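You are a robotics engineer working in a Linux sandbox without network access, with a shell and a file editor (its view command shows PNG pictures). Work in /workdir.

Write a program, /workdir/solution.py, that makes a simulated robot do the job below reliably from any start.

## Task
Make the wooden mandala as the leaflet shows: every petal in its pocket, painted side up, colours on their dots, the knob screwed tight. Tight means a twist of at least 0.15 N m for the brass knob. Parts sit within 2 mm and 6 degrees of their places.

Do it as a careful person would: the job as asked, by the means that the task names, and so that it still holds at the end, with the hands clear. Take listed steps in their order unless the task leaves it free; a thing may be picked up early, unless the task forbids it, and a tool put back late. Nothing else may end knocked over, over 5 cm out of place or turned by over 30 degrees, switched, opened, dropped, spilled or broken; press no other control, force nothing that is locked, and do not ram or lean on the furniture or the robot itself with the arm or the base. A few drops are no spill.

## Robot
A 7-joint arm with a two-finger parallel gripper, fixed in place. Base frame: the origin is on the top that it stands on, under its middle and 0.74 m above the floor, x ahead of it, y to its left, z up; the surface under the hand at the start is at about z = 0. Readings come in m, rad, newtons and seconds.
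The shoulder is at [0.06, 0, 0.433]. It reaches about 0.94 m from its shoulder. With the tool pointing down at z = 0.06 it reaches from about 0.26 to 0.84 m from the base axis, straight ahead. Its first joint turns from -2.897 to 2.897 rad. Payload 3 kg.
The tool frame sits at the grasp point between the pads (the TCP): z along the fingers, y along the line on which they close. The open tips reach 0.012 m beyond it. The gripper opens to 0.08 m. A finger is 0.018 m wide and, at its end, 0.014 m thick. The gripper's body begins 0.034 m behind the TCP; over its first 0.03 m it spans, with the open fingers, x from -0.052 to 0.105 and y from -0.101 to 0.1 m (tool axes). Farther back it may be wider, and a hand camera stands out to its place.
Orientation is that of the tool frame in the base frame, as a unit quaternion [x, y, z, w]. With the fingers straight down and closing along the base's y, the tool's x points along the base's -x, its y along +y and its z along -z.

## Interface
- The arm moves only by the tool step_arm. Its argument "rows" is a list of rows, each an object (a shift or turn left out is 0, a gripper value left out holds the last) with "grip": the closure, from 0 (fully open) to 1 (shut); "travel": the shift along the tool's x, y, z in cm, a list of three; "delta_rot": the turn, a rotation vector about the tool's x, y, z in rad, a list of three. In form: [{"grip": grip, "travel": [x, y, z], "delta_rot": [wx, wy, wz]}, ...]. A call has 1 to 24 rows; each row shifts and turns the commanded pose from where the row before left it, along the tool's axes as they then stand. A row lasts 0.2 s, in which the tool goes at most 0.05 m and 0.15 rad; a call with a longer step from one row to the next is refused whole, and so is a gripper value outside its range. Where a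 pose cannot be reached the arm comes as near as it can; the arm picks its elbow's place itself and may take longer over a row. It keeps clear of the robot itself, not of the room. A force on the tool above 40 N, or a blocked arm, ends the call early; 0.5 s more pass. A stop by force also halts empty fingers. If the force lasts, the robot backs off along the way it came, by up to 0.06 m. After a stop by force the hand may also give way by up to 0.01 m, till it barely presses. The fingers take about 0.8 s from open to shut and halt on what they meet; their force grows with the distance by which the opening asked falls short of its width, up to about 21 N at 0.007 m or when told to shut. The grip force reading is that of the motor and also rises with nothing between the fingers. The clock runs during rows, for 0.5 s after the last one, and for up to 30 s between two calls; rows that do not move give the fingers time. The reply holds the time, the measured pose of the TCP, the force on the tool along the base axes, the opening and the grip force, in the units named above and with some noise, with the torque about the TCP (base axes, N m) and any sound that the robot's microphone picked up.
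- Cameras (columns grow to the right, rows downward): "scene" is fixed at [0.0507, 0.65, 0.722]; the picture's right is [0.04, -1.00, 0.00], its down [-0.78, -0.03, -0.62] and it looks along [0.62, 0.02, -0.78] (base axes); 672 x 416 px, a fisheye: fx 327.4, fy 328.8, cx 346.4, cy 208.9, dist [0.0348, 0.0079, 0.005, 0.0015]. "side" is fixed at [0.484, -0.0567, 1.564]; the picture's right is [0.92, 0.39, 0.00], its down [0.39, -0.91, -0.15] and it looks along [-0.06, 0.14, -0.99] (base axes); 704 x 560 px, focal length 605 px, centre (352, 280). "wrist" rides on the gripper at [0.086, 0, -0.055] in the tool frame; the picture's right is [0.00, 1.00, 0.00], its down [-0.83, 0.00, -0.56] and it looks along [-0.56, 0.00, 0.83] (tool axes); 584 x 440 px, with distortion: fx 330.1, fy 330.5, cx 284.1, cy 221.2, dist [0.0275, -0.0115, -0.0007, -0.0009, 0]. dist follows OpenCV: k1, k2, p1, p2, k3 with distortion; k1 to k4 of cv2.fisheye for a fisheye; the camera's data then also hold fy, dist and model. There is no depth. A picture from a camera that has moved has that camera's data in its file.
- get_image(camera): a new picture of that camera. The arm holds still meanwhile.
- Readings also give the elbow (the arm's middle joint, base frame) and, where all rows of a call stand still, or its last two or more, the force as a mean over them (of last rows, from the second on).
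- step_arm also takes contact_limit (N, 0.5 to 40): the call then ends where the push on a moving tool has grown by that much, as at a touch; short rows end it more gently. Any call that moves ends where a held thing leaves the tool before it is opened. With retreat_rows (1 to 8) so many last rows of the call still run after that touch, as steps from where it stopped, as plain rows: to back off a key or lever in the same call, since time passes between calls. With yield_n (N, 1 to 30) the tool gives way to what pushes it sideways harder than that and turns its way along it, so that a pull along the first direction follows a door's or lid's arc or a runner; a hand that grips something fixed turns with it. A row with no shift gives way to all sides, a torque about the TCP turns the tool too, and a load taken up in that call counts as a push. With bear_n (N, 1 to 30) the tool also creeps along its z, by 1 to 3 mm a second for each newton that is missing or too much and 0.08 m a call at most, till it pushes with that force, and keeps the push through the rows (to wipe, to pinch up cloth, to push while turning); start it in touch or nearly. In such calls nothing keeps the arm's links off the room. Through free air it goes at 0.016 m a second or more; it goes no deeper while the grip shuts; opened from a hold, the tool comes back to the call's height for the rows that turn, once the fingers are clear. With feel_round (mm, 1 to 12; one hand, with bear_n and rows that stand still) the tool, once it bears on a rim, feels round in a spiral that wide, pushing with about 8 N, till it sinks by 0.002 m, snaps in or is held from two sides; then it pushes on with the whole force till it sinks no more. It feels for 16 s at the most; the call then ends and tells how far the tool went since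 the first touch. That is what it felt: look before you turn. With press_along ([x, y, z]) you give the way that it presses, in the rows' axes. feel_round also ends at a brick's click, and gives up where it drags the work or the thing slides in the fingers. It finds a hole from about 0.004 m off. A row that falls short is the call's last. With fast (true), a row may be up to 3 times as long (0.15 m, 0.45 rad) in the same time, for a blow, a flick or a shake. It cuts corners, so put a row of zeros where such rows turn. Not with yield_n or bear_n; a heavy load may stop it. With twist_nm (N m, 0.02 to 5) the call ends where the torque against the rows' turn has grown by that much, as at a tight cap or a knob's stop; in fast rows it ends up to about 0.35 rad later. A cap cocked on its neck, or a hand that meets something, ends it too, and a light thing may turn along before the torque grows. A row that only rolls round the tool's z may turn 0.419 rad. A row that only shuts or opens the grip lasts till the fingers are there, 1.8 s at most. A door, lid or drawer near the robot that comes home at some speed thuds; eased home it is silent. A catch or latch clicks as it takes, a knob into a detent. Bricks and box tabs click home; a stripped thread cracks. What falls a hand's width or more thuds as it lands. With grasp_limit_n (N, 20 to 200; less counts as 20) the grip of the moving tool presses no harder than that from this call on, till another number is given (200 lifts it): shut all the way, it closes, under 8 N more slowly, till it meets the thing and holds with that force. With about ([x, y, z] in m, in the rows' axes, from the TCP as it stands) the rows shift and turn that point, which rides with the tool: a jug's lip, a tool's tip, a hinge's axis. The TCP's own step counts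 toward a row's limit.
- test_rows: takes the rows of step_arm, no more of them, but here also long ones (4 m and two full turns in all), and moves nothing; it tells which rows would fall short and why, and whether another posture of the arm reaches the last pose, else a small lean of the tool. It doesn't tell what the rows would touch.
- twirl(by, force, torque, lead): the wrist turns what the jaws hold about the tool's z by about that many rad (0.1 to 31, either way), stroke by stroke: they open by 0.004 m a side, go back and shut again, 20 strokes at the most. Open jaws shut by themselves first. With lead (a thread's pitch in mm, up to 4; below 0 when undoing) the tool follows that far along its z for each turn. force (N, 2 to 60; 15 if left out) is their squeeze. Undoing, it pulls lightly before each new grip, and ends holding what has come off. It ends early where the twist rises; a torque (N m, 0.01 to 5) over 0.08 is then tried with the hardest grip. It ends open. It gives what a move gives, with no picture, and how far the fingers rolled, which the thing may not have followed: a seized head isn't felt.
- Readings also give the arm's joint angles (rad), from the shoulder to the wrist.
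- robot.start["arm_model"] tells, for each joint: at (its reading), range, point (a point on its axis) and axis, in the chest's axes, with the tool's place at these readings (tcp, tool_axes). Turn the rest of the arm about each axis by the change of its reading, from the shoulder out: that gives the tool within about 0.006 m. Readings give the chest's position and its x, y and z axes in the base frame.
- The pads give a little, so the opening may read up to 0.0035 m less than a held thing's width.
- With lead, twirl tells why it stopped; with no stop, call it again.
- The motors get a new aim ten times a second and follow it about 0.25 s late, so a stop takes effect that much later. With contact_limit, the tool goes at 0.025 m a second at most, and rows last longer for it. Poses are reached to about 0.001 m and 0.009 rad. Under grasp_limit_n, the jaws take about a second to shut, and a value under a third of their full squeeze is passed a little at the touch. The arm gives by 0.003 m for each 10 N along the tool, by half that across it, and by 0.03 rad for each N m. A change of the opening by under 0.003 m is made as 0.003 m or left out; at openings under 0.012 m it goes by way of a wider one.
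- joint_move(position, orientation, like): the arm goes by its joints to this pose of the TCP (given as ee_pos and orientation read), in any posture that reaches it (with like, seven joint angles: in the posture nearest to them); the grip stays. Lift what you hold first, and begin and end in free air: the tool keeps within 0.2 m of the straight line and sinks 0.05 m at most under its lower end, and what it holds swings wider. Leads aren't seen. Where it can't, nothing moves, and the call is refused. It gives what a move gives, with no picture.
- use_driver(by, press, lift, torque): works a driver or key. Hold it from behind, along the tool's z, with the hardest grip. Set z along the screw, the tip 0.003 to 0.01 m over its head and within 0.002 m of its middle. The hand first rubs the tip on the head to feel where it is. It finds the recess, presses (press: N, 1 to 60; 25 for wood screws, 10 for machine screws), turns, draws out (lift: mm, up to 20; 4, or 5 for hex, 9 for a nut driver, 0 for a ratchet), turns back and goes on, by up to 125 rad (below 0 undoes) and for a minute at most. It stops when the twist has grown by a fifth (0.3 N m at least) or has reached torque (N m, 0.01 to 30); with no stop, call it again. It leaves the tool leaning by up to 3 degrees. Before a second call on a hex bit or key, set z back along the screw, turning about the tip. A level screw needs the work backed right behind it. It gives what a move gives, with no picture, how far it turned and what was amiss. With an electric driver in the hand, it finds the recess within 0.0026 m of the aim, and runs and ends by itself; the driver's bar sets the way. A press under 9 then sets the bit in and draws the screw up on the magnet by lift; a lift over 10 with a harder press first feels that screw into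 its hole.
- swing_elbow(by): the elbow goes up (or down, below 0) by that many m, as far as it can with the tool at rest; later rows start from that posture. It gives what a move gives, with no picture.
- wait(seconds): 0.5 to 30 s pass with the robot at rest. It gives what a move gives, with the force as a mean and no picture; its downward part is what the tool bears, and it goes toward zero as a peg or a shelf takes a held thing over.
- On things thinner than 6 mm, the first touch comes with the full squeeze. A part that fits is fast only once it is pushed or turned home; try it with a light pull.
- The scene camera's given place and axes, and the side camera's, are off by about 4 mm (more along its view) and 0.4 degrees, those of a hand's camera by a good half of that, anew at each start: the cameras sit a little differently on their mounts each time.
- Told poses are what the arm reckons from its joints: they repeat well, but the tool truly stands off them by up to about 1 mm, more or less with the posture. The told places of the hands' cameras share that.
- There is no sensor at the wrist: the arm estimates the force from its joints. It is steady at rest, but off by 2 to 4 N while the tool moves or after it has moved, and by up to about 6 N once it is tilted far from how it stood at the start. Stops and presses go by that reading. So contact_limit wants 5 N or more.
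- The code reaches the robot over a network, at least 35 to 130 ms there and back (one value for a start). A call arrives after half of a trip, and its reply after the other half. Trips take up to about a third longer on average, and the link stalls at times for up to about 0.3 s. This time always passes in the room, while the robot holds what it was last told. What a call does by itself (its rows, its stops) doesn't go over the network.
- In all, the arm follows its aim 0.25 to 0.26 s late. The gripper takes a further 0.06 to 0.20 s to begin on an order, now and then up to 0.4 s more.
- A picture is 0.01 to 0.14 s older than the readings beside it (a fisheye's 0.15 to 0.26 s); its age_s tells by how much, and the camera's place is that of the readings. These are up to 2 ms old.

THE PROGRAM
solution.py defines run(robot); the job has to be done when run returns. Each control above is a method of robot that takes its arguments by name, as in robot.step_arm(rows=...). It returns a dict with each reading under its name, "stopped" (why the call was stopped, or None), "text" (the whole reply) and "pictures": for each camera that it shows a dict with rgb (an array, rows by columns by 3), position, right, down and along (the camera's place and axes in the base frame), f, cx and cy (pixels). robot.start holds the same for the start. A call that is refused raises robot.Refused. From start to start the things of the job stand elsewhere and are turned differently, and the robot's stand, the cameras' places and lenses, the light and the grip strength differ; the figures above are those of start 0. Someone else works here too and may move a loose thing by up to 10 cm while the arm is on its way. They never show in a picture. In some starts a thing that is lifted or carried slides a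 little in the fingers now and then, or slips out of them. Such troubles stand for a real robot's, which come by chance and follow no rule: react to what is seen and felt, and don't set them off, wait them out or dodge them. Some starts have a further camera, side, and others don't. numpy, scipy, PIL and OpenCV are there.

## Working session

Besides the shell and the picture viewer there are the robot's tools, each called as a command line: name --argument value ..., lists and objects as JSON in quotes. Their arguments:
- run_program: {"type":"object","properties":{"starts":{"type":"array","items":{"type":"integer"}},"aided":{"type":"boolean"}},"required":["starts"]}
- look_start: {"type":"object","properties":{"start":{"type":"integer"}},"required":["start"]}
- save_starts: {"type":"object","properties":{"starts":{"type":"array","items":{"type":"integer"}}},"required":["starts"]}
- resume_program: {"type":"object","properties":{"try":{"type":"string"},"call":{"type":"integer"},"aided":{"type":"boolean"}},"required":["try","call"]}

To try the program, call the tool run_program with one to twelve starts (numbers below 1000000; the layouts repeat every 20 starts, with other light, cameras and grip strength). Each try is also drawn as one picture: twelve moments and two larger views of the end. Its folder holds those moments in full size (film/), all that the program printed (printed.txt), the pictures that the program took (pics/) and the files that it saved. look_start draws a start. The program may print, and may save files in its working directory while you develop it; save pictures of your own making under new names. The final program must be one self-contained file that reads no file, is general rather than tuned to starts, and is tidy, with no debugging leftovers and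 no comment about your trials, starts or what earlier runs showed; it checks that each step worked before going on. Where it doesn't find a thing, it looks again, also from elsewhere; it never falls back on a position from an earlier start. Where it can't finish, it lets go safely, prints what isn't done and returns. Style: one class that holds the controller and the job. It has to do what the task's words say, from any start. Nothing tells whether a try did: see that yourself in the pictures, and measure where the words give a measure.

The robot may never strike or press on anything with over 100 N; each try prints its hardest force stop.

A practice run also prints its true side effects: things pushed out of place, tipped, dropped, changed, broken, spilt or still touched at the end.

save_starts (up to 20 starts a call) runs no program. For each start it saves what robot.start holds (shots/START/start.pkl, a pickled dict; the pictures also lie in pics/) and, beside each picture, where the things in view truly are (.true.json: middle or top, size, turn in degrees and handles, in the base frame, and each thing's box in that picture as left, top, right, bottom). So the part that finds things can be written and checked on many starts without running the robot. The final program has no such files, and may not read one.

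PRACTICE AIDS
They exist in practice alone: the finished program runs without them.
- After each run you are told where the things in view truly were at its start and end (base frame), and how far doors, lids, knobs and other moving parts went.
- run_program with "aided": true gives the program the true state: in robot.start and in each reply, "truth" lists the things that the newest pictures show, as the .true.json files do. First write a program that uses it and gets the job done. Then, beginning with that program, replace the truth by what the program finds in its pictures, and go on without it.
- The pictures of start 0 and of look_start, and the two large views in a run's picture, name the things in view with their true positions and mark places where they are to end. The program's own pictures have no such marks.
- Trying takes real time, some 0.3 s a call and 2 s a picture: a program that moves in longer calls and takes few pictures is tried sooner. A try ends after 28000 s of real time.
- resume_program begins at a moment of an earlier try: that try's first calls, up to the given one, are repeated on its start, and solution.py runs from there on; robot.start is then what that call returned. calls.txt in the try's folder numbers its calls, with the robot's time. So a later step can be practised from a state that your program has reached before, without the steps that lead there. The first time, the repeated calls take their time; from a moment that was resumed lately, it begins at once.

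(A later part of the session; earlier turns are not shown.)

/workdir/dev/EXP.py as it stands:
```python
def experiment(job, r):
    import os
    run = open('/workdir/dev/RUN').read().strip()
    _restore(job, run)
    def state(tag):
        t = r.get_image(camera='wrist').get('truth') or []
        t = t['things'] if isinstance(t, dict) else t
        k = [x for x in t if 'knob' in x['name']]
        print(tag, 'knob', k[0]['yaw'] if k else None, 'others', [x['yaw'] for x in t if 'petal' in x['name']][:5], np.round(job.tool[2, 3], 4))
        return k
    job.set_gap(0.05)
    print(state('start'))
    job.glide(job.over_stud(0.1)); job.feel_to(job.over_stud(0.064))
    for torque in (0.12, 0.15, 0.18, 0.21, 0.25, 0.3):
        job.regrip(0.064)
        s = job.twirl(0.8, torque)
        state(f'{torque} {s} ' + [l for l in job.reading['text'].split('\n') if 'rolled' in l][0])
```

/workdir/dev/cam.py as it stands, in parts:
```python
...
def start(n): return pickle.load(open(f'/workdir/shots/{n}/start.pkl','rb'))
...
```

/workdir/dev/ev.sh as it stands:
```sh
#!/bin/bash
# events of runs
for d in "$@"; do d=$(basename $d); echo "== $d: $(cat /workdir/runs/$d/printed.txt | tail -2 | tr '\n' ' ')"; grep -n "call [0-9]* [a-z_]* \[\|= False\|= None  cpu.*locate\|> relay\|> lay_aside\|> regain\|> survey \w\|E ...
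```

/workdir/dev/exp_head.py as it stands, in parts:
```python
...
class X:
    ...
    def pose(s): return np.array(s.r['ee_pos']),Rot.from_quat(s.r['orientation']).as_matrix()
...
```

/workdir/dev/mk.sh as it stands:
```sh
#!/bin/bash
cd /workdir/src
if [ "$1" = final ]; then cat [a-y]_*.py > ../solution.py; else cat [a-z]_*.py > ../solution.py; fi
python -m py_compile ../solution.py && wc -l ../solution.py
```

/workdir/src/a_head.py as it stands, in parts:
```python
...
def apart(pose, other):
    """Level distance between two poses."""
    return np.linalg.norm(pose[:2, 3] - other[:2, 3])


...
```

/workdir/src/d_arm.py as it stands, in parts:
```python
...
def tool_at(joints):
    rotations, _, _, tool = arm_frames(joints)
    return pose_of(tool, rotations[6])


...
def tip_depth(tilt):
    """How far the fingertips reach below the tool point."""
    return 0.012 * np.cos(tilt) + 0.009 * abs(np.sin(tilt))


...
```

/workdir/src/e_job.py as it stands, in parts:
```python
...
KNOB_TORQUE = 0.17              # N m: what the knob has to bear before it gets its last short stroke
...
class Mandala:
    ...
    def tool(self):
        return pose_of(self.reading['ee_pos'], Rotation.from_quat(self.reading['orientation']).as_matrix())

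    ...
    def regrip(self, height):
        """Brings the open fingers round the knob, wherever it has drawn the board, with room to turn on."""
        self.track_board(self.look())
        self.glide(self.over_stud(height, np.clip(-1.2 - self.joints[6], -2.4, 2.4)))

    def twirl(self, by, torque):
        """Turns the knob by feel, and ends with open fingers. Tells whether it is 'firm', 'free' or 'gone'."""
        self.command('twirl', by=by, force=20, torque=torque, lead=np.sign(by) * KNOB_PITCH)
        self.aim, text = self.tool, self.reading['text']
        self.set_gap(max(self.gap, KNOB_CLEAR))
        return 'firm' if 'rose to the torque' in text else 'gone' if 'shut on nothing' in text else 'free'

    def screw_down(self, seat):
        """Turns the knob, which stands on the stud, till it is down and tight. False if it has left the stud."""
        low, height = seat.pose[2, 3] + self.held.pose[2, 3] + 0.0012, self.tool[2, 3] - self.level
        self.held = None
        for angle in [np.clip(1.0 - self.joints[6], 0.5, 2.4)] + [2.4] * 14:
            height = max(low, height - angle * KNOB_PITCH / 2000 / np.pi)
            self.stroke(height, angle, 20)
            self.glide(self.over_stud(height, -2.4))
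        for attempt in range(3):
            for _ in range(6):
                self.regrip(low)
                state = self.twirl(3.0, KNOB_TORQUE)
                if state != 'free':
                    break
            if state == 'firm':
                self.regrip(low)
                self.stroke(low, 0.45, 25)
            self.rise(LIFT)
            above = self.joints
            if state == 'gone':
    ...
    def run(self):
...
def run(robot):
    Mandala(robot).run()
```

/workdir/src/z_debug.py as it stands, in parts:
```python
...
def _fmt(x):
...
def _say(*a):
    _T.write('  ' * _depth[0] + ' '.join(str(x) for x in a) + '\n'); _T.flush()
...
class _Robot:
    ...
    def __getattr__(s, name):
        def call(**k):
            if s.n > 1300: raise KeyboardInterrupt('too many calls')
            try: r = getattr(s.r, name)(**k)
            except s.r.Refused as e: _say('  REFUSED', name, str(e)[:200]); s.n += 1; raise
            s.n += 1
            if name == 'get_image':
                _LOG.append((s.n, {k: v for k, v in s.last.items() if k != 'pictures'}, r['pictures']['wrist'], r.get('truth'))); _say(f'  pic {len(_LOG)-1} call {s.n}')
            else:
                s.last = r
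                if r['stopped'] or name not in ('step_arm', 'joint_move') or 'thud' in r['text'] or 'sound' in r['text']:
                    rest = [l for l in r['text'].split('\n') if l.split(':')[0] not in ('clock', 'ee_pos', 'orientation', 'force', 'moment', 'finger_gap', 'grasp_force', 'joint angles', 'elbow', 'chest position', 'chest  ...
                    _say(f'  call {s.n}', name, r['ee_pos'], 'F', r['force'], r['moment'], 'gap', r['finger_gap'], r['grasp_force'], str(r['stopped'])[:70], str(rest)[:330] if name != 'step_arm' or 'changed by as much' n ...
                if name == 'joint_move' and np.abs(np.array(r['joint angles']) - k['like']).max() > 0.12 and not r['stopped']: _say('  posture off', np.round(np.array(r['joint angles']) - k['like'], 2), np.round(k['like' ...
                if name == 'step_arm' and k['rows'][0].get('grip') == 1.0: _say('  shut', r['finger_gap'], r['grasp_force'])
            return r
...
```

```bash
cd /workdir; python - <<'E'
p='src/e_job.py'; s=open(p).read()
s=s.replace('''        low, height = seat.pose[2, 3] + self.held.pose[2, 3] + 0.0012, self.tool[2, 3] - self.level
''','''        low, height = seat.pose[2, 3] + tip_depth(0) + 0.004, self.tool[2, 3] - self.level
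''')
s=s.replace('''            for _ in range(6):
                self.regrip(low)
                state = self.twirl(3.0, KNOB_TORQUE)''','''            for _ in range(10):
                self.regrip(low)
                state = self.twirl(1.8, KNOB_TORQUE)''')
open(p,'w').write(s)
p='src/z_debug.py'; s=open(p).read()
s=s.replace('s.n > 1300','s.n > 2200')
open(p,'w').write(s)
E
cat > dev/EXP_drops.py <<'E'
def experiment(job, r):
    rng = np.random.default_rng(int(abs(r.start['pictures']['wrist']['rgb'].astype(float).sum())) % 100000)
    real = job.command
    state = SimpleNamespace(held=None, at=None, count=0, drops=0)
    def command(control, **k):
        held = job.held
        if held is not state.held:
            state.held, state.count = held, 0
            p = 0 if held is None else {'disc': .6, 'knob': .6}.get(held.name, .22)
            state.at = rng.integers(1, 6) if rng.uniform() < p and state.drops < 7 else None
        moving = control == 'joint_move' or (control == 'step_arm' and 'travel' in k['rows'][0])
        if held is not None and moving:
            state.count += 1
            if state.count == state.at:
                if control == 'joint_move':
                    q = job.joints + rng.uniform(.2, 1) * (np.array(k['like']) - job.joints); T = tool_at(q)
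                    if not real(control, position=T[:3, 3].tolist(), like=q.tolist(), orientation=Rotation.from_matrix(T[:3, :3]).as_quat().tolist()): return False
                else:
                    k = dict(k, rows=k['rows'][:rng.integers(1, len(k['rows']) + 1)])
                    if not real(control, **k): return False
                state.drops += 1
                _say('DROP', held.name, _fmt(job.tool), 'from board', np.round(apart(job.tool, job.board), 3))
                jerk = rng.uniform(-1, 1, 2) * 1.5 if job.tool[2, 3] > .062 else np.zeros(2)
                real('step_arm', rows=[{'grip': float(max(0, 1 - (job.gap + .012) / .08)), 'travel': [jerk[0], jerk[1], 0]}] + [{'travel': [0, 0, 0]}] * 3)
                real('step_arm', rows=[{'grip': 1.0}])
                job.reading = dict(job.reading, stopped='the held thing left the tool'); job.aim = job.tool
                return False
        return real(control, **k)
    job.command = command
    job.run()
E
cp dev/EXP_drops.py dev/EXP.py; dev/mk.sh; sed -i 's/> review\\|> hunt/DROP\\|CAP/' dev/ev.sh; cat src/c_vision.py
```

```text
1802 ../solution.py

# ---------------------------------------------------------------- pictures

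def make_view(picture, mount):
    """A wrist picture with its camera, whose told pose is corrected by the step mount."""
    u, _, vt = np.linalg.svd(np.array([picture['right'], picture['down'], picture['along']], float).T)
    told = pose_of(picture['position'], u @ vt)
    rgb = np.asarray(picture['rgb'], np.float32)
    hidden = np.ones(rgb.shape[:2], np.uint8)
    hidden[3:-3, 3:-3] = 0
    return SimpleNamespace(rgb=rgb, told=told, camera=nudge(told, mount), hidden=hidden,
                           focal=np.array([picture['f'], picture.get('fy', picture['f'])]),
                           centre=np.array([picture['cx'], picture['cy']]),
                           dist=np.r_[picture.get('dist', []), np.zeros(5)][:5])


def project(view, points, camera=None):
    camera = view.camera if camera is None else camera
    local = (points - camera[:3, 3]) @ camera[:3, :3]
    depth = np.maximum(local[..., 2], 1e-3)
    x, y = local[..., 0] / depth, local[..., 1] / depth
    k1, k2, p1, p2, k3 = view.dist
    r2 = np.minimum(x * x + y * y, 2.0)
    radial = 1 + r2 * (k1 + r2 * (k2 + r2 * k3))
    twist = 2 * np.clip(x * y, -1, 1)
    u = x * radial + p1 * twist + p2 * (r2 + 2 * np.minimum(x * x, 2))
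    v = y * radial + p2 * twist + p1 * (r2 + 2 * np.minimum(y * y, 2))
    return np.stack([u, v], -1) * view.focal + view.centre


def sample(image, pixels, mode=cv2.INTER_LINEAR):
    pixels = np.clip(pixels, -9, 9999).astype(np.float32)
    if pixels.ndim == 2:
        return sample(image, pixels[None], mode)[0]
    return cv2.remap(image, pixels, None, mode, borderMode=cv2.BORDER_REPLICATE)


def covered(view, solids, margin=3):
    """The view with the pixels that these convex solids cover marked as hidden."""
    hidden = view.hidden.copy()
    for corners in solids:
        ahead = (corners - view.camera[:3, 3]) @ view.camera[:3, 2] > 0.005
        if ahead.sum() > 2:
            hull = cv2.convexHull(np.clip(project(view, corners[ahead]), -9000, 9000).round().astype(np.int32))
            cv2.fillConvexPoly(hidden, hull, 1)
            cv2.polylines(hidden, [hull], True, 1, 2 * margin + 1)
    return SimpleNamespace(**{**vars(view), 'hidden': hidden})


def shown(view, points):
    return sample(view.hidden, project(view, points), cv2.INTER_NEAREST) == 0


def plan_view(view, plane, half, cell):
    """The picture laid onto the x-y plane of a pose: colours, what is in sight, and the cells' places."""
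    steps = np.arange(-round(half / cell), round(half / cell) + 1) * cell
    x, y = np.meshgrid(steps, steps)
    places = carry(plane, np.stack([x, y, np.zeros_like(x)], -1))
    pixels = project(view, places)
    blur = 0.4 * cell * view.focal[0] / np.linalg.norm(plane[:3, 3] - view.camera[:3, 3])
    rgb = cv2.GaussianBlur(view.rgb, (0, 0), blur) if blur > 0.5 else view.rgb
    return sample(rgb, pixels), sample(view.hidden, pixels, cv2.INTER_NEAREST) == 0, places


def grey(rgb):
    return rgb.mean(-1) + 12


def bluish(rgb):
    """Brightness in the colours that best tell white paint from wood."""
    return 0.25 * rgb[..., 1] + 0.75 * rgb[..., 2] + 12


def blueness(rgb):
    """Blue against red: high on white, lower on wood, lowest on brass, and the same in shadow."""
    return (rgb[..., 2] + 8) / (rgb[..., 0] + 8)


def detail(image, seen, fine, coarse):
    """What is left of an image without its grain and its slow changes of light."""
    seen = seen.astype(np.float32)
    sharp, soft = (cv2.GaussianBlur(image * seen, (0, 0), s) / (cv2.GaussianBlur(seen, (0, 0), s) + 1e-4)
                   for s in (fine, coarse))
    return (sharp - soft) * seen


def painted(art, yaw, half, cell):
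    """A print, turned by yaw, as the logarithm of its brightness in a plan view."""
    size, fine = 2 * round(half / cell) + 1, 4
    image = np.full((size * fine, size * fine), art.shade, np.float32)
    for outline, shade in art.marks:
        corners = (outline @ turn(2, yaw)[:2, :2].T / cell + size / 2) * fine - 0.5
        corners = [np.round(corners * 16).astype(np.int32)]
        if shade is None:
            cv2.polylines(image, corners, False, 0.15, max(1, round(0.0006 / cell * fine)), shift=4)
        else:
            cv2.fillPoly(image, corners, shade, shift=4)
    return np.log(cv2.resize(image, (size, size), interpolation=cv2.INTER_AREA))


def search(view, channel, art, rim, near, reach, cell, yaws, coarse=4):
    """The best match of a print, within the outline rim, in the plane of the pose near: (score, pose)."""
    half = np.linalg.norm(rim, axis=1).max() + cell
    rgb, seen, places = plan_view(view, nudge(near, [0, 0, art.z, 0, 0, 0]), round(half / cell) * cell + reach, cell)
    image = detail(np.log(channel(rgb)), seen, 0.8, coarse)
    best = (-1.0, near)
    for yaw in yaws:
        template = painted(art, yaw, half, cell)
        inside = np.zeros_like(template)
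        cv2.fillPoly(inside, [np.round(rim @ turn(2, yaw)[:2, :2].T / cell + len(inside) // 2).astype(np.int32)], 1)
        template = detail(template, np.ones_like(inside), 0.8, coarse) * inside
        power = cv2.matchTemplate(image * image, inside, cv2.TM_CCORR) + 1e-4 * inside.sum()
        score = cv2.matchTemplate(image, template, cv2.TM_CCORR) / np.sqrt(power * (template ** 2).sum())
        _, top, _, (column, row) = cv2.minMaxLoc(score)
        if top > best[0]:
            x, y = (np.array([column, row]) - len(score) // 2) * cell
            best = (top, near @ flat(x, y, 0, yaw))
    return best


def find_edges(view, image, art, pose, reach):
    """Looks across each edge of a print for its image, up to reach pixels away.

    Gives the print's points that were found, their pixels and normals in the picture, and how
    many points were in sight."""
    points = carry(pose, art.points)
    pixels = project(view, points)
    normals = art.normals @ pose[:3, :3].T
    along = project(view, points + 1e-4 * art.tangents @ pose[:3, :3].T) - pixels
    along /= np.linalg.norm(along, axis=1, keepdims=True) + 1e-12
    across = along[:, ::-1] * [1, -1]
    across *= np.sign(((project(view, points + 1e-4 * normals) - pixels) * across).sum(1))[:, None]
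    steps = np.arange(-reach - 3, reach + 3.1, 0.5)
    rungs = pixels[:, None] + steps[:, None] * across[:, None]
    profile = sum(sample(image, rungs + side * along[:, None], cv2.INTER_CUBIC) for side in (-0.8, 0, 0.8))
    profile /= profile.mean(1, keepdims=True)
    response = np.where(art.on_line[:, None], 9 * gaussian_filter1d(profile, 2.0, order=2, mode='nearest', truncate=6),
                        4 * gaussian_filter1d(profile, 1.5, order=1, mode='nearest'))[:, 5:-5]
    steps = steps[5:-5]
    index = (response * np.exp(-0.5 * (steps / reach) ** 2))[:, 1:-1].argmax(1) + 1
    rows = np.arange(len(index))
    for _ in range(2):
        index = np.clip(index + np.stack([response[rows, index + k] for k in (-1, 0, 1)]).argmax(0) - 1, 1, len(steps) - 2)
    before, peak, after = (response[rows, index + k] for k in (-1, 0, 1))
    shift = steps[index] + 0.25 * (before - after) / np.minimum(before - 2 * peak + after, -1e-9)
    in_sight = sample(view.hidden, pixels, cv2.INTER_NEAREST) == 0
    good = in_sight & (peak > 0.04) & (peak >= before) & (peak >= after)
    return SimpleNamespace(points=art.points[good], pixels=(pixels + shift[:, None] * across)[good],
                           normals=across[good], on_line=art.on_line[good], in_sight=in_sight.sum())


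def edge_errors(view, edges, pose, bloom, camera=None):
    """How many pixels the edges lie off. bloom is how far the lens spreads bright patches into dark ones."""
    return ((project(view, carry(pose, edges.points), camera) - edges.pixels) * edges.normals).sum(1) - bloom * ~edges.on_line


def solve(errors, step, spread, tolerance):
    """Robust least squares on pixel errors, with a prior of the given spread round a zero step."""
    for _ in range(4):
        now = errors(step)
        slope = np.array([errors(step + 1e-6 * unit) - now for unit in np.eye(len(step))]).T / 1e-6
        weighted = slope.T / (1 + (now / tolerance) ** 2) / (2 * tolerance) ** 2
        step = step - np.linalg.solve(weighted @ slope + np.diag(spread ** -2), weighted @ now + step / spread ** 2)
    return step


def refine(view, image, art, guess, spread, reaches, tolerance=0.8):
    """Fits a print to a picture, from a guess that is good to spread: (share of edges that fit, pose).

    art may be a function that gives the edges for a pose."""
    step = np.zeros(7)
    for reach in reaches:
        pose = nudge(guess, step[:6])
        edges = find_edges(view, image, art(pose) if callable(art) else art, pose, reach)
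        if len(edges.points) < 12:
            return 0.0, guess
        step = solve(lambda s: edge_errors(view, edges, nudge(guess, s[:6]), s[6]), step, np.r_[spread, 0.4], reach / 6)
    pose = nudge(guess, step[:6])
    return (np.abs(edge_errors(view, edges, pose, step[6])) < tolerance).sum() / edges.in_sight, pose


def silhouette(view, corners):
    """For refine(): the edges of a convex body's outline in a picture, with the outside the brighter."""
    def edges(pose):
        ring = corners[ConvexHull(project(view, carry(pose, corners))).vertices]
        runs = np.roll(ring, -1, axis=0) - ring
        counts = np.maximum(1, np.round(np.linalg.norm(runs, axis=1) / 0.0015)).astype(int)
        points = np.array([a + run * (k + 0.5) / n for a, run, n in zip(ring, runs, counts) for k in range(n)])
        return SimpleNamespace(points=points, normals=(points - corners.mean(0)) * 50, on_line=np.zeros(len(points), bool),
                               tangents=np.repeat(runs / np.linalg.norm(runs, axis=1)[:, None], counts, axis=0))
    return edges


def hue_of(rgb):
    """Hue in degrees and strength of colour, both as seen from the colour of wood."""
    level = np.log(rgb + 15)
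    red, blue = level[..., 0] - level[..., 1] - 0.16, level[..., 2] - level[..., 1] + 0.2
    return np.degrees(np.arctan2(blue, red)), np.hypot(red, blue)


def hue_gaps(hue):
    """How far a hue lies from that of each paint, along a new last axis."""
    return np.abs((np.asarray(hue)[..., None] - list(HUES.values()) + 180) % 360 - 180)


def colour_mask(rgb, seen, name):
    """Where a picture has the colour of a part's body."""
    if name in HUES:
        hue, strength = hue_of(rgb)
        return seen & (strength > 0.3) & (hue_gaps(hue).argmin(-1) == list(HUES).index(name))
    if name == 'dotted':
        return seen & (rgb.max(-1) < 0.42 * np.median(rgb.max(-1)[seen]))
    ratio = blueness(rgb) / np.median(blueness(rgb)[seen])
    return seen & (ratio > 1.09 if name == 'disc' else ratio < 0.72)


def spot_parts(view, table, wanted=None):
    """The patches on the table that look like parts, as (name, place). If none looks like the wanted part
    lying face up, the patches of its colour come last."""
    cell = 0.0025
    plane = nudge(table, [0, 0, 0.01, 0, 0, 0])
    rgb, seen, places = plan_view(view, plane, TABLE_SIDE, cell)
    local = carry(np.linalg.inv(table), places)
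    rays = view.camera[:3, 3] - places
    seen &= ((local[..., 0] > TABLE_FRONT) & (local[..., 0] < TABLE_BACK - 0.025) & (np.abs(local[..., 1]) < TABLE_SIDE - 0.02)
             & (rays[..., 2] > 0.45 * np.linalg.norm(rays, axis=2)))
    if seen.sum() < 500:
        return []
    hue, strength = hue_of(rgb)
    painted_over = cv2.morphologyEx((seen & (strength > 0.34)).astype(np.uint8), cv2.MORPH_OPEN, np.ones((3, 3), np.uint8))
    paint = np.where(painted_over, hue_gaps(hue).argmin(-1), -1)
    light = np.where(seen, rgb.max(-1), np.median(rgb.max(-1)[seen]))
    dark = seen & (light < 0.55 * cv2.medianBlur(light.astype(np.uint8), 41))
    dark &= cv2.dilate(painted_over, np.ones((5, 5), np.uint8)) == 0
    reach = cv2.getStructuringElement(cv2.MORPH_ELLIPSE, (25, 25)).astype(np.float32)
    sight = cv2.filter2D(seen.astype(np.float32), -1, reach / reach.sum())
    score, pose = search(view, grey, DISC_PRINT, DISC_OUTLINE, table, TABLE_SIDE - 0.04, 0.002, [0, 0.22], 4)
    spots = [('disc', pose[:3, 3])] if score > 0.5 else []

    def patches(mask):
        if mask.sum() < 30:
            return []
        area = cv2.filter2D(mask.astype(np.float32), -1, reach) * (cell * 1000) ** 2
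        mass = cv2.GaussianBlur(mask.astype(np.float32), (0, 0), 0.012 / cell)
        peaks = (mass == maximum_filter(mass, 17)) & (mass > 0.2) & (area > 280) & (sight > 0.75)
        return zip(places[peaks], area[peaks])

    for k, name in enumerate(HUES):
        for place, area in patches(paint == k):
            if area > (1200 if name == 'yellow' else 750):
                spots.append((name, place))
            elif name == 'yellow' and area > 420:
                spots.append(('knob', place))
    for place, _ in patches(dark):
        if all(np.linalg.norm(place - other) > 0.033 for _, other in spots):
            spots.append(('dotted', place))
    if wanted not in [None, 'dotted'] + [name for name, _ in spots]:
        off_board = np.linalg.norm(local[..., :2], axis=2) > (wanted == 'disc') * (BOARD_RADIUS + 0.02)
        spots += [(wanted, place) for place, area in patches(colour_mask(rgb, seen, wanted) & off_board)
                  if area > 0.3 * 1e6 * ConvexHull(KINDS[wanted].outline).volume]
    return spots


def fit_part(view, name, guess, spread, reaches=(4, 3, 2)):
    """Fits a part's print, or the knob's outline, to a picture: (share of edges that fit, pose)."""
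    part = KINDS[name]
    if part is KNOB:
        return refine(view, blueness(view.rgb), silhouette(view, part.body), guess, spread, reaches, 1.3)
    return refine(view, grey(view.rgb), part.art, guess, spread, reaches)


def shows_bore(view, pose):
    """Whether the dark threaded hole shows where the knob's top would be in this pose."""
    middle, ring = (sample(view.rgb, project(view, carry(pose, at_height(np.vstack([circle(0, 0, size) for size in sizes]),
                                                                         KNOB.height))))[:, 1] + 5
                    for sizes in ((3, 6, 9), (15, 18)))
    return np.quantile(middle, 0.15) < 0.65 * np.quantile(ring, 0.25)


def measure_part(view, name, near, reach, spread):
    """The pose of a part that lies face up within reach of the pose near, at any heading; or None."""
    part = KINDS[name]
    if part is KNOB:
        share, pose = fit_part(view, name, near, np.r_[reach, reach, spread[2] / 3, 1e-3, 1e-3, 1e-3], (16, 8, 4, 2))
        fits = share > 0.76 and not shows_bore(view, pose)
    else:
        yaws = np.arange(0, 2 * np.pi / part.repeats, 2 * np.pi / 56)
        share, pose = fit_part(view, name, search(view, grey, part.art, part.outline, near, reach, 0.001, yaws, 3)[1], spread)
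        fits = share > 0.7
    return pose if fits and shown(view, carry(pose, part.body)).mean() > 0.7 else None


BEARINGS = turn(2, np.arange(24) * np.pi / 12)[:, :2, 0]


def patch_extents(view, name, point):
    """How far the patch of a part's colour that is nearest to a point reaches along each of the BEARINGS,
    in pixels, and which of these ends are not cut off; or None."""
    centre, scale = project(view, point), view.focal[0] / np.linalg.norm(point - view.camera[:3, 3])
    rows, columns = np.indices(view.hidden.shape)
    away = np.hypot(columns - centre[0], rows - centre[1]) / scale
    seen = (view.hidden == 0) & (away < 0.09)
    if seen.sum() < 2000:
        return None
    mask = colour_mask(cv2.GaussianBlur(view.rgb, (0, 0), 0.8), seen, name).astype(np.uint8)
    count, labels = cv2.connectedComponents(cv2.morphologyEx(mask, cv2.MORPH_OPEN, np.ones((3, 3), np.uint8)))
    patches = [labels == k for k in np.flatnonzero(np.bincount(labels.ravel())[1:] > 2.2e-4 * scale ** 2) + 1]
    if not patches:
        return None
    patch = min(patches, key=lambda patch: away[patch].mean())
    reach = np.c_[columns[patch], rows[patch]] @ BEARINGS.T
    cut = cv2.dilate((~seen).astype(np.uint8), np.ones((5, 5), np.uint8))[patch]
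    return reach.max(0) + 0.3, cut[reach.argmax(0)] == 0


def outline_errors(part, pose, sightings):
    """By how many pixels a part's outline passes its patches, in pictures given as (view, extents, whole)."""
    body = carry(pose, part.body)
    return np.concatenate([((project(view, body) @ BEARINGS.T).max(0) - extents)[whole] for view, extents, whole in sightings])


def fit_body(part, point, sightings):
    """The pose in which a part near a point best fills its patches: (share of the outlines that fits, pose).

    A part with parallel faces may come out with the wrong one up."""
    def placed(axes, step):
        axes = cv2.Rodrigues(step[3:])[0] @ axes
        return pose_of(point + step[:3] - axes @ part.centre, axes)

    spread, found = np.array([0.05] * 3 + [0.5] * 3), []
    for roll in (0, np.pi / 2) + (np.pi,) * (part is KNOB):
        for yaw in np.arange(8 if part.repeats == 1 or roll == np.pi / 2 else 1) * np.pi / 4:
            axes, step = turn(2, yaw) @ turn(0, roll), np.zeros(6)
            for tolerance in (20, 4, 1):
                step = solve(lambda s: outline_errors(part, placed(axes, s), sightings), step, spread, tolerance)
            errors = outline_errors(part, placed(axes, step), sightings)
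            found.append((np.log1p(errors ** 2).mean(), (np.abs(errors) < 2).mean(), placed(axes, step)))
    return min(found, key=lambda fit: fit[0])[1:]


def flipped(part, pose):
    """The pose in which a part fills the same space with its other face up."""
    return pose @ pose_of((0, 0, part.height), turn(0, np.pi))
```

run_program --starts '[200,201,203,204,209,210]' --aided true

```text
start 200: the program crashed; ended at 1425 s after 971 calls; force stops 0; side effects: none; picture: runs/036_start200/film.png
truly, at the start (base frame, m): red petal middle [0.562, 0.503, 0.008], turned -129.0 degrees; orange petal middle [0.289, -0.259, 0.008], turned -91.0 degrees; yellow petal middle [0.732, 0.198, 0.008], turned -78.0 degrees; green petal middle [0.372, -0.176, 0.008], turned -99.0 degrees; blue petal middle [0.797, 0.306, 0.008], turned 10.0 degrees; purple petal middle [0.24, -0.04, 0.008], turned -29.0 degrees; pink petal middle [0.511, 0.371, 0.008], turned 155.0 degrees; dotted petal middle [0.434, 0.302, 0.01], turned 17.0 degrees; dotted petal middle [0.338, -0.095, 0.01], turned -91.0 degrees; dotted petal middle [0.647, 0.15, 0.01], turned 53.0 degrees; dotted petal middle [0.227, -0.184, 0.01], turned -15.0 degrees; dotted petal middle [0.621, 0.401, 0.01], turned -19.0 degrees; dotted petal middle [0.492, -0.335, 0.01], turned 22.0 degrees; dotted petal middle [0.829, 0.122, 0.01], turned -34.0 degrees; scalloped disc middle [0.177, -0.344, 0.006], turned -151.0 degrees; brass knob middle [0.391, -0.379, 0.009], turned -41.0 degrees
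truly, at the end (base frame, m): red petal middle [0.546, -0.023, 0.025], turned -45.0 degrees; orange petal middle [0.464, -0.051, 0.025], turned -96.0 degrees; yellow petal middle [0.39, -0.006, 0.025], turned -148.0 degrees; green petal middle [0.38, 0.081, 0.025], turned 160.0 degrees; blue petal middle [0.442, 0.143, 0.025], turned 109.0 degrees; purple petal middle [0.529, 0.133, 0.025], turned 58.0 degrees; pink petal middle [0.575, 0.059, 0.025], turned 7.0 degrees; dotted petal middle [0.521, 0.032, 0.027], turned -19.0 degrees; dotted petal middle [0.426, 0.043, 0.027], turned -174.0 degrees; dotted petal middle [0.44, 0.082, 0.027], turned 136.0 degrees; dotted petal middle [0.449, 0.007, 0.027], turned -122.0 degrees; dotted petal middle [0.491, 0.001, 0.027], turned -71.0 degrees; dotted petal middle [0.481, 0.096, 0.027], turned 84.0 degrees; dotted petal middle [0.516, 0.074, 0.027], turned 32.0 degrees; scalloped disc middle [0.475, 0.048, 0.042], turned -6.0 degrees; brass knob middle [0.457, 0.1, 0.038], turned 48.0 degrees
Not done; still to be fitted: knob
Traceback (most recent call last):
  File "solution.py", line 1802, in run
    _pickle.dump(_LOG, open('log.pkl', 'wb')); _pickle.dump({k: [vars(i) for i in v] if k == 'loose' else v for k, v in vars(job).items() if k not in ('robot', 'reading')}, open('state.pkl', 'wb'))
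                                               ~~~~~~~~~~~~^^^^^^^^^^^^^^^^^^^^^^^^^^^^^^^^^^^^^^^^^^^^^^^^^^^^^^^^^^^^^^^^^^^^^^^^^^^^^^^^^^^^^^^^^^^^^^^^^^^^^^^^^^^^^^^^^^^^^^^^^^^^^^^^^^^^^^^^^^
AttributeError: Can't get local object 'experiment.<locals>.command'

start 201: the program crashed; ended at 1305 s after 873 calls; force stops 0; side effects: none; picture: runs/036_start201/film.png
truly, at the start (base frame, m): red petal middle [0.356, 0.252, 0.008], turned -171.0 degrees; orange petal middle [0.271, -0.237, 0.008], turned -178.0 degrees; yellow petal middle [0.269, 0.303, 0.008], turned 108.0 degrees; green petal middle [0.371, -0.223, 0.008], turned 21.0 degrees; blue petal middle [0.472, 0.279, 0.008], turned -171.0 degrees; purple petal middle [0.276, -0.315, 0.008], turned -31.0 degrees; pink petal middle [0.382, 0.159, 0.008], turned -158.0 degrees; dotted petal middle [0.213, 0.194, 0.01], turned 80.0 degrees; dotted petal middle [0.408, -0.44, 0.01], turned 167.0 degrees; dotted petal middle [0.118, 0.34, 0.01], turned 128.0 degrees; dotted petal middle [0.126, -0.283, 0.01], turned -6.0 degrees; dotted petal middle [0.431, 0.352, 0.01], turned 141.0 degrees; dotted petal middle [0.44, -0.361, 0.01], turned -98.0 degrees; dotted petal middle [0.274, 0.196, 0.01], turned -169.0 degrees; scalloped disc middle [0.531, -0.364, 0.006], turned 60.0 degrees; brass knob middle [0.179, -0.226, 0.009], turned 123.0 degrees
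truly, at the end (base frame, m): red petal middle [0.402, -0.03, 0.025], turned 0.0 degrees; orange petal middle [0.365, -0.108, 0.025], turned -51.0 degrees; yellow petal middle [0.28, -0.127, 0.025], turned -103.0 degrees; green petal middle [0.212, -0.073, 0.025], turned -154.0 degrees; blue petal middle [0.212, 0.013, 0.025], turned 154.0 degrees; purple petal middle [0.28, 0.068, 0.025], turned 103.0 degrees; pink petal middle [0.365, 0.049, 0.025], turned 51.0 degrees; dotted petal middle [0.313, 0.018, 0.027], turned 78.0 degrees; dotted petal middle [0.313, -0.078, 0.027], turned -77.0 degrees; dotted petal middle [0.346, -0.052, 0.027], turned -25.0 degrees; dotted petal middle [0.253, -0.03, 0.027], turned 180.0 degrees; dotted petal middle [0.347, -0.009, 0.027], turned 26.0 degrees; dotted petal middle [0.272, -0.068, 0.027], turned -128.0 degrees; dotted petal middle [0.271, 0.008, 0.027], turned 129.0 degrees; scalloped disc middle [0.321, -0.007, 0.052], turned -146.0 degrees; brass knob middle [0.179, -0.226, 0.009], turned 123.0 degrees
Not done; still to be fitted: disc, knob
Traceback (most recent call last):
  File "solution.py", line 1802, in run
    _pickle.dump(_LOG, open('log.pkl', 'wb')); _pickle.dump({k: [vars(i) for i in v] if k == 'loose' else v for k, v in vars(job).items() if k not in ('robot', 'reading')}, open('state.pkl', 'wb'))
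                                               ~~~~~~~~~~~~^^^^^^^^^^^^^^^^^^^^^^^^^^^^^^^^^^^^^^^^^^^^^^^^^^^^^^^^^^^^^^^^^^^^^^^^^^^^^^^^^^^^^^^^^^^^^^^^^^^^^^^^^^^^^^^^^^^^^^^^^^^^^^^^^^^^^^^^^^
AttributeError: Can't get local object 'experiment.<locals>.command'

start 203: the program crashed; ended at 1999 s after 1301 calls; force stops 0; side effects: none; picture: runs/036_start203/film.png
truly, at the start (base frame, m): red petal middle [0.38, 0.312, 0.008], turned -109.0 degrees; orange petal middle [0.147, -0.276, 0.008], turned -42.0 degrees; yellow petal middle [0.629, 0.041, 0.008], turned -113.0 degrees; green petal middle [0.205, -0.441, 0.008], turned -177.0 degrees; blue petal middle [0.647, 0.347, 0.008], turned -121.0 degrees; purple petal middle [0.246, -0.165, 0.008], turned -64.0 degrees; pink petal middle [0.559, 0.134, 0.008], turned 150.0 degrees; dotted petal middle [0.734, 0.043, 0.01], turned 46.0 degrees; dotted petal middle [0.356, -0.428, 0.01], turned -98.0 degrees; dotted petal middle [0.409, 0.408, 0.01], turned 59.0 degrees; dotted petal middle [0.06, -0.211, 0.01], turned -59.0 degrees; dotted petal middle [0.271, 0.223, 0.01], turned 5.0 degrees; dotted petal middle [0.341, -0.225, 0.01], turned 44.0 degrees; dotted petal middle [0.637, 0.189, 0.01], turned -145.0 degrees; scalloped disc middle [0.269, -0.322, 0.006], turned -102.0 degrees; brass knob middle [0.191, -0.213, 0.009], turned -3.0 degrees
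truly, at the end (base frame, m): red petal middle [0.475, -0.094, 0.025], turned -45.0 degrees; orange petal middle [0.394, -0.122, 0.025], turned -97.0 degrees; yellow petal middle [0.319, -0.077, 0.025], turned -148.0 degrees; green petal middle [0.309, 0.011, 0.025], turned 160.0 degrees; blue petal middle [0.372, 0.072, 0.025], turned 109.0 degrees; purple petal middle [0.458, 0.062, 0.025], turned 58.0 degrees; pink petal middle [0.504, -0.011, 0.025], turned 7.0 degrees; dotted petal middle [0.37, 0.011, 0.027], turned 135.0 degrees; dotted petal middle [0.42, -0.069, 0.027], turned -71.0 degrees; dotted petal middle [0.446, 0.004, 0.027], turned 32.0 degrees; dotted petal middle [0.378, -0.064, 0.027], turned -122.0 degrees; dotted petal middle [0.45, -0.039, 0.027], turned -19.0 degrees; dotted petal middle [0.356, -0.028, 0.027], turned -174.0 degrees; dotted petal middle [0.41, 0.026, 0.027], turned 84.0 degrees; scalloped disc middle [0.401, -0.041, 0.055], turned -56.0 degrees; brass knob middle [0.191, -0.213, 0.009], turned -3.0 degrees
Not done; still to be fitted: disc, knob
Traceback (most recent call last):
  File "solution.py", line 1802, in run
    _pickle.dump(_LOG, open('log.pkl', 'wb')); _pickle.dump({k: [vars(i) for i in v] if k == 'loose' else v for k, v in vars(job).items() if k not in ('robot', 'reading')}, open('state.pkl', 'wb'))
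                                               ~~~~~~~~~~~~^^^^^^^^^^^^^^^^^^^^^^^^^^^^^^^^^^^^^^^^^^^^^^^^^^^^^^^^^^^^^^^^^^^^^^^^^^^^^^^^^^^^^^^^^^^^^^^^^^^^^^^^^^^^^^^^^^^^^^^^^^^^^^^^^^^^^^^^^^
AttributeError: Can't get local object 'experiment.<locals>.command'

start 204: the program crashed; ended at 856 s after 522 calls; force stops 0; side effects: none; picture: runs/036_start204/film.png
truly, at the start (base frame, m): red petal middle [0.668, -0.303, 0.008], turned 123.0 degrees; orange petal middle [-0.033, -0.312, 0.008], turned -85.0 degrees; yellow petal middle [0.551, -0.242, 0.008], turned -132.0 degrees; green petal middle [0.071, -0.41, 0.008], turned -92.0 degrees; blue petal middle [0.734, -0.435, 0.008], turned -105.0 degrees; purple petal middle [-0.138, -0.368, 0.008], turned -54.0 degrees; pink petal middle [0.603, -0.51, 0.008], turned 96.0 degrees; dotted petal middle [0.636, -0.228, 0.01], turned 162.0 degrees; dotted petal middle [0.123, -0.223, 0.01], turned -91.0 degrees; dotted petal middle [0.787, -0.28, 0.01], turned -122.0 degrees; dotted petal middle [-0.046, -0.228, 0.01], turned -116.0 degrees; dotted petal middle [0.565, -0.425, 0.01], turned -128.0 degrees; dotted petal middle [0.005, -0.452, 0.01], turned -12.0 degrees; dotted petal middle [0.563, -0.137, 0.01], turned 122.0 degrees; scalloped disc middle [-0.041, -0.541, 0.006], turned -167.0 degrees; brass knob middle [0.07, -0.294, 0.009], turned -51.0 degrees
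truly, at the end (base frame, m): red petal middle [0.319, -0.401, 0.025], turned -90.0 degrees; orange petal middle [0.24, -0.364, 0.025], turned -141.0 degrees; yellow petal middle [0.221, -0.279, 0.025], turned 167.0 degrees; green petal middle [0.275, -0.211, 0.025], turned 116.0 degrees; blue petal middle [0.363, -0.211, 0.025], turned 64.0 degrees; purple petal middle [0.416, -0.279, 0.025], turned 13.0 degrees; pink petal middle [0.397, -0.364, 0.025], turned -39.0 degrees; dotted petal middle [0.28, -0.271, 0.027], turned 142.0 degrees; dotted petal middle [0.366, -0.312, 0.027], turned -14.0 degrees; dotted petal middle [0.297, -0.345, 0.027], turned -116.0 degrees; dotted petal middle [0.357, -0.271, 0.027], turned 39.0 degrees; dotted petal middle [0.271, -0.312, 0.027], turned -167.0 degrees; dotted petal middle [0.341, -0.345, 0.027], turned -64.0 degrees; dotted petal middle [0.319, -0.252, 0.027], turned 90.0 degrees; scalloped disc middle [0.319, -0.301, 0.042], turned -103.0 degrees; brass knob middle [0.319, -0.301, 0.057], turned 57.0 degrees
The mandala is done.
Traceback (most recent call last):
  File "solution.py", line 1802, in run
    _pickle.dump(_LOG, open('log.pkl', 'wb')); _pickle.dump({k: [vars(i) for i in v] if k == 'loose' else v for k, v in vars(job).items() if k not in ('robot', 'reading')}, open('state.pkl', 'wb'))
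                                               ~~~~~~~~~~~~^^^^^^^^^^^^^^^^^^^^^^^^^^^^^^^^^^^^^^^^^^^^^^^^^^^^^^^^^^^^^^^^^^^^^^^^^^^^^^^^^^^^^^^^^^^^^^^^^^^^^^^^^^^^^^^^^^^^^^^^^^^^^^^^^^^^^^^^^^
AttributeError: Can't get local object 'experiment.<locals>.command'

start 209: the program crashed; ended at 2878 s after 2201 calls; force stops 0; side effects: none; picture: runs/036_start209/film.png
truly, at the start (base frame, m): red petal middle [0.294, 0.53, 0.008], turned 99.0 degrees; orange petal middle [0.306, -0.198, 0.008], turned -21.0 degrees; yellow petal middle [0.521, 0.494, 0.008], turned -52.0 degrees; green petal middle [0.425, -0.013, 0.008], turned -4.0 degrees; blue petal middle [0.219, 0.401, 0.008], turned -125.0 degrees; purple petal middle [0.219, -0.091, 0.008], turned -24.0 degrees; pink petal middle [0.09, 0.43, 0.008], turned -75.0 degrees; dotted petal middle [0.351, 0.624, 0.01], turned 149.0 degrees; dotted petal middle [0.442, -0.213, 0.01], turned -61.0 degrees; dotted petal middle [0.42, 0.353, 0.01], turned 158.0 degrees; dotted petal middle [0.345, -0.022, 0.01], turned -75.0 degrees; dotted petal middle [0.112, 0.527, 0.01], turned -41.0 degrees; dotted petal middle [0.26, -0.008, 0.01], turned 7.0 degrees; dotted petal middle [0.393, 0.483, 0.01], turned 76.0 degrees; scalloped disc middle [0.343, -0.285, 0.006], turned -154.0 degrees; brass knob middle [0.539, -0.123, 0.009], turned 107.0 degrees
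truly, at the end (base frame, m): red petal middle [0.402, 0.17, 0.025], turned 0.0 degrees; orange petal middle [0.365, 0.092, 0.025], turned -51.0 degrees; yellow petal middle [0.28, 0.073, 0.025], turned -103.0 degrees; green petal middle [0.211, 0.126, 0.025], turned -154.0 degrees; blue petal middle [0.212, 0.213, 0.025], turned 154.0 degrees; purple petal middle [0.279, 0.268, 0.025], turned 103.0 degrees; pink petal middle [0.364, 0.249, 0.025], turned 52.0 degrees; dotted petal middle [0.313, 0.218, 0.027], turned 77.0 degrees; dotted petal middle [0.442, -0.213, 0.01], turned -61.0 degrees; dotted petal middle [0.42, 0.353, 0.01], turned 158.0 degrees; dotted petal middle [0.368, -0.029, 0.01], turned -129.0 degrees; dotted petal middle [0.271, 0.132, 0.027], turned -129.0 degrees; dotted petal middle [0.313, 0.122, 0.027], turned -77.0 degrees; dotted petal middle [0.394, 0.483, 0.01], turned 77.0 degrees; scalloped disc middle [0.343, -0.285, 0.006], turned -154.0 degrees; brass knob middle [0.539, -0.123, 0.009], turned 107.0 degrees
CAP
Traceback (most recent call last):
  File "solution.py", line 1802, in run
    _pickle.dump(_LOG, open('log.pkl', 'wb')); _pickle.dump({k: [vars(i) for i in v] if k == 'loose' else v for k, v in vars(job).items() if k not in ('robot', 'reading')}, open('state.pkl', 'wb'))
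                                               ~~~~~~~~~~~~^^^^^^^^^^^^^^^^^^^^^^^^^^^^^^^^^^^^^^^^^^^^^^^^^^^^^^^^^^^^^^^^^^^^^^^^^^^^^^^^^^^^^^^^^^^^^^^^^^^^^^^^^^^^^^^^^^^^^^^^^^^^^^^^^^^^^^^^^^
AttributeError: Can't get local object 'experiment.<locals>.command'

start 210: the program crashed; ended at 981 s after 607 calls; force stops 0; side effects: none; picture: runs/036_start210/film.png
truly, at the start (base frame, m): red petal middle [0.545, -0.162, 0.008], turned 112.0 degrees; orange petal middle [-0.158, -0.432, 0.008], turned -91.0 degrees; yellow petal middle [0.776, -0.343, 0.008], turned 4.0 degrees; green petal middle [0.017, -0.39, 0.008], turned -172.0 degrees; blue petal middle [0.534, -0.404, 0.008], turned -161.0 degrees; purple petal middle [0.09, -0.204, 0.008], turned -93.0 degrees; pink petal middle [0.318, -0.092, 0.008], turned 8.0 degrees; dotted petal middle [0.549, -0.033, 0.01], turned -40.0 degrees; dotted petal middle [0.058, -0.557, 0.01], turned 82.0 degrees; dotted petal middle [0.602, -0.266, 0.01], turned 77.0 degrees; dotted petal middle [0.008, -0.187, 0.01], turned -87.0 degrees; dotted petal middle [0.515, -0.34, 0.01], turned -14.0 degrees; dotted petal middle [0.124, -0.328, 0.01], turned 138.0 degrees; dotted petal middle [0.727, -0.093, 0.01], turned 66.0 degrees; scalloped disc middle [-0.016, -0.484, 0.006], turned 95.0 degrees; brass knob middle [0.084, -0.406, 0.009], turned 12.0 degrees
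truly, at the end (base frame, m): red petal middle [0.32, -0.4, 0.025], turned -90.0 degrees; orange petal middle [0.242, -0.362, 0.025], turned -142.0 degrees; yellow petal middle [0.222, -0.278, 0.025], turned 167.0 degrees; green petal middle [0.277, -0.209, 0.025], turned 116.0 degrees; blue petal middle [0.365, -0.21, 0.025], turned 63.0 degrees; purple petal middle [0.418, -0.278, 0.025], turned 13.0 degrees; pink petal middle [0.399, -0.363, 0.025], turned -39.0 degrees; dotted petal middle [0.299, -0.344, 0.027], turned -116.0 degrees; dotted petal middle [0.282, -0.269, 0.027], turned 141.0 degrees; dotted petal middle [0.341, -0.344, 0.027], turned -65.0 degrees; dotted petal middle [0.32, -0.251, 0.027], turned 89.0 degrees; dotted petal middle [0.359, -0.27, 0.027], turned 38.0 degrees; dotted petal middle [0.273, -0.311, 0.027], turned -167.0 degrees; dotted petal middle [0.368, -0.311, 0.027], turned -13.0 degrees; scalloped disc middle [0.32, -0.3, 0.042], turned 168.0 degrees; brass knob middle [0.32, -0.3, 0.057], turned 39.0 degrees
The mandala is done.
Traceback (most recent call last):
  File "solution.py", line 1802, in run
    _pickle.dump(_LOG, open('log.pkl', 'wb')); _pickle.dump({k: [vars(i) for i in v] if k == 'loose' else v for k, v in vars(job).items() if k not in ('robot', 'reading')}, open('state.pkl', 'wb'))
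                                               ~~~~~~~~~~~~^^^^^^^^^^^^^^^^^^^^^^^^^^^^^^^^^^^^^^^^^^^^^^^^^^^^^^^^^^^^^^^^^^^^^^^^^^^^^^^^^^^^^^^^^^^^^^^^^^^^^^^^^^^^^^^^^^^^^^^^^^^^^^^^^^^^^^^^^^
AttributeError: Can't get local object 'experiment.<locals>.command'
```

```bash
cd /workdir; sed -i "s/if k not in ('robot', 'reading')}/if k not in ('robot', 'reading', 'command')}/" src/z_debug.py; for d in runs/036_*; do echo "== $d"; grep -n "DROP\|left the tool\|^< fit\|^> fit" $d/trace.txt | sed 's/  */ /g; s/ F \[.*\] gap/ gap/' | awk '/> fit/{f=$0; ev=""; next} /< fit/{ if (ev!="" || $0 ~ /False/) print f, "|", ev, "|", $0; next} {ev=ev " " substr($0,1,75)}' | sed 's/cpu.*//; s/from board//g; s/ l1[0-9.]*>/>/g' | cut -c1-260; done
```

```text
== runs/036_start200
87:> fit yellow @64.4 |  112: DROP yellow <577.5 106.1 90.8 y-115.7>  0.117 | 149:< fit = True 
178:> fit red @143.3 |  199: DROP red <614.5 121.0 78.1 y-71.3>  0.158 240: call 133 step_arm [0.6215, 0.1063, 0.0668] gap 0.0 0.1 stopped in row  | 313:< fit = True 
363:> fit purple @288.1 |  384: DROP purple <234.6 -35.1 73.8 y150.8>  0.255 | 424:< fit = True 
865:> fit knob @709.5 |  878: DROP knob <357.2 -386.7 78.6 y119.1>  0.451 905: DROP knob <475.0 48.3 87.2 y-176.9>  0.001 936: DROP knob <468.4 57.2 115.0 y-33.0>  0.011 992: DROP knob <475.9 105.9 108.0 y173.2>  0.056 | 1216:< fit = False 
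1217:> fit knob @990.3 |  | 1418:< fit = False 
1419:> fit knob @1140.8 |  | 1609:< fit = False 
1610:> fit knob @1276.5 |  | 1808:< fit = False 
== runs/036_start201
325:> fit dotted @276.2 |  344: DROP dotted <269.6 9.4 88.4 y128.6>  0.05 357: DROP dotted <212.5 195.2 25.5 y-99.7>  0.242 | 374:< fit = True 
633:> fit disc @534.1 |  646: DROP disc <438.7 -313.3 85.8 y-108.7>  0.316 669: DROP disc <405.7 -310.3 81.1 y-115.5>  0.3 696: DROP disc <302.2 -29.6 74.1 y-38.5>  0.001 | 910:< fit = False 
911:> fit disc @734.3 |  | 1069:< fit = False 
1070:> fit disc @826.5 |  | 1275:< fit = False 
1276:> fit disc @964.5 |  | 1559:< fit = False 
1560:> fit disc @1170.7 |  | 1762:< fit = False 
== runs/036_start203
611:> fit disc @529.0 |  622: DROP disc <267.8 -321.3 66.2 y103.6>  0.329 648: DROP disc <403.9 -22.6 73.6 y173.9>  0.0 | 1166:< fit = False 
1167:> fit disc @874.0 |  | 1764:< fit = False 
1765:> fit disc @1220.4 |  | 2037:< fit = False 
2038:> fit disc @1406.9 |  | 2575:< fit = False 
2576:> fit disc @1697.1 |  2909: DROP disc <404.3 -22.8 93.1 y173.4>  0.001 | 3099:< fit = False 
== runs/036_start204
49:> fit green @41.5 |  77: DROP green <279.5 -218.2 76.7 y-64.6>  0.093 | 113:< fit = True 
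399:> fit dotted @318.7 |  417: DROP dotted <320.0 -251.0 46.9 y89.8>  0.051 | 436:< fit = True 
464:> fit dotted @378.6 |  487: DROP dotted <143.4 -347.5 86.1 y-38.2>  0.182 | 516:< fit = True 
== runs/036_start209
120:> fit orange @109.1 |  151: DROP orange <360.3 96.6 45.4 y128.8>  0.094 184: DROP orange <360.7 97.0 87.5 y128.7>  0.093 | 222:< fit = True 
223:> fit red @194.3 |  253: DROP red <394.9 170.2 48.6 y179.7>  0.093 | 289:< fit = True 
368:> fit blue @309.3 |  390: DROP blue <209.9 210.8 64.6 y-2.1>  0.101 | 427:< fit = True 
475:> fit dotted @389.3 |  493: DROP dotted <269.6 128.1 88.3 y-128.0>  0.053 506: DROP dotted <394.4 484.0 36.2 y-103.6>  0.327 | 534:< fit = True 
535:> fit dotted @454.1 |  905: DROP dotted <299.2 103.2 84.9 y51.1>  0.067 | 1328:< fit = False 
1329:> fit dotted @1118.3 |  | 2002:< fit = False 
2003:> fit dotted @1667.7 |  | 2670:< fit = False 
== runs/036_start210
223:> fit pink @176.0 |  240: DROP pink <311.2 -93.0 53.5 y-172.0>  0.209 | 274:< fit = True 
310:> fit blue @254.9 |  333: call 193 joint_move [0.5413, -0.4018, 0.0706] gap 0.0269 0.0 the held  | 390:< fit = True 
734:> fit knob @583.4 |  752: DROP knob <320.5 -302.6 73.0 y144.7>  0.001 788: DROP knob <320.7 -300.2 83.2 y166.8>  0.0 823: DROP knob <304.9 -312.2 77.0 y49.3>  0.02 858: DROP knob <80.5 -328.3 17.9 y139.0>  0.241 | 925:< fit = True 
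```

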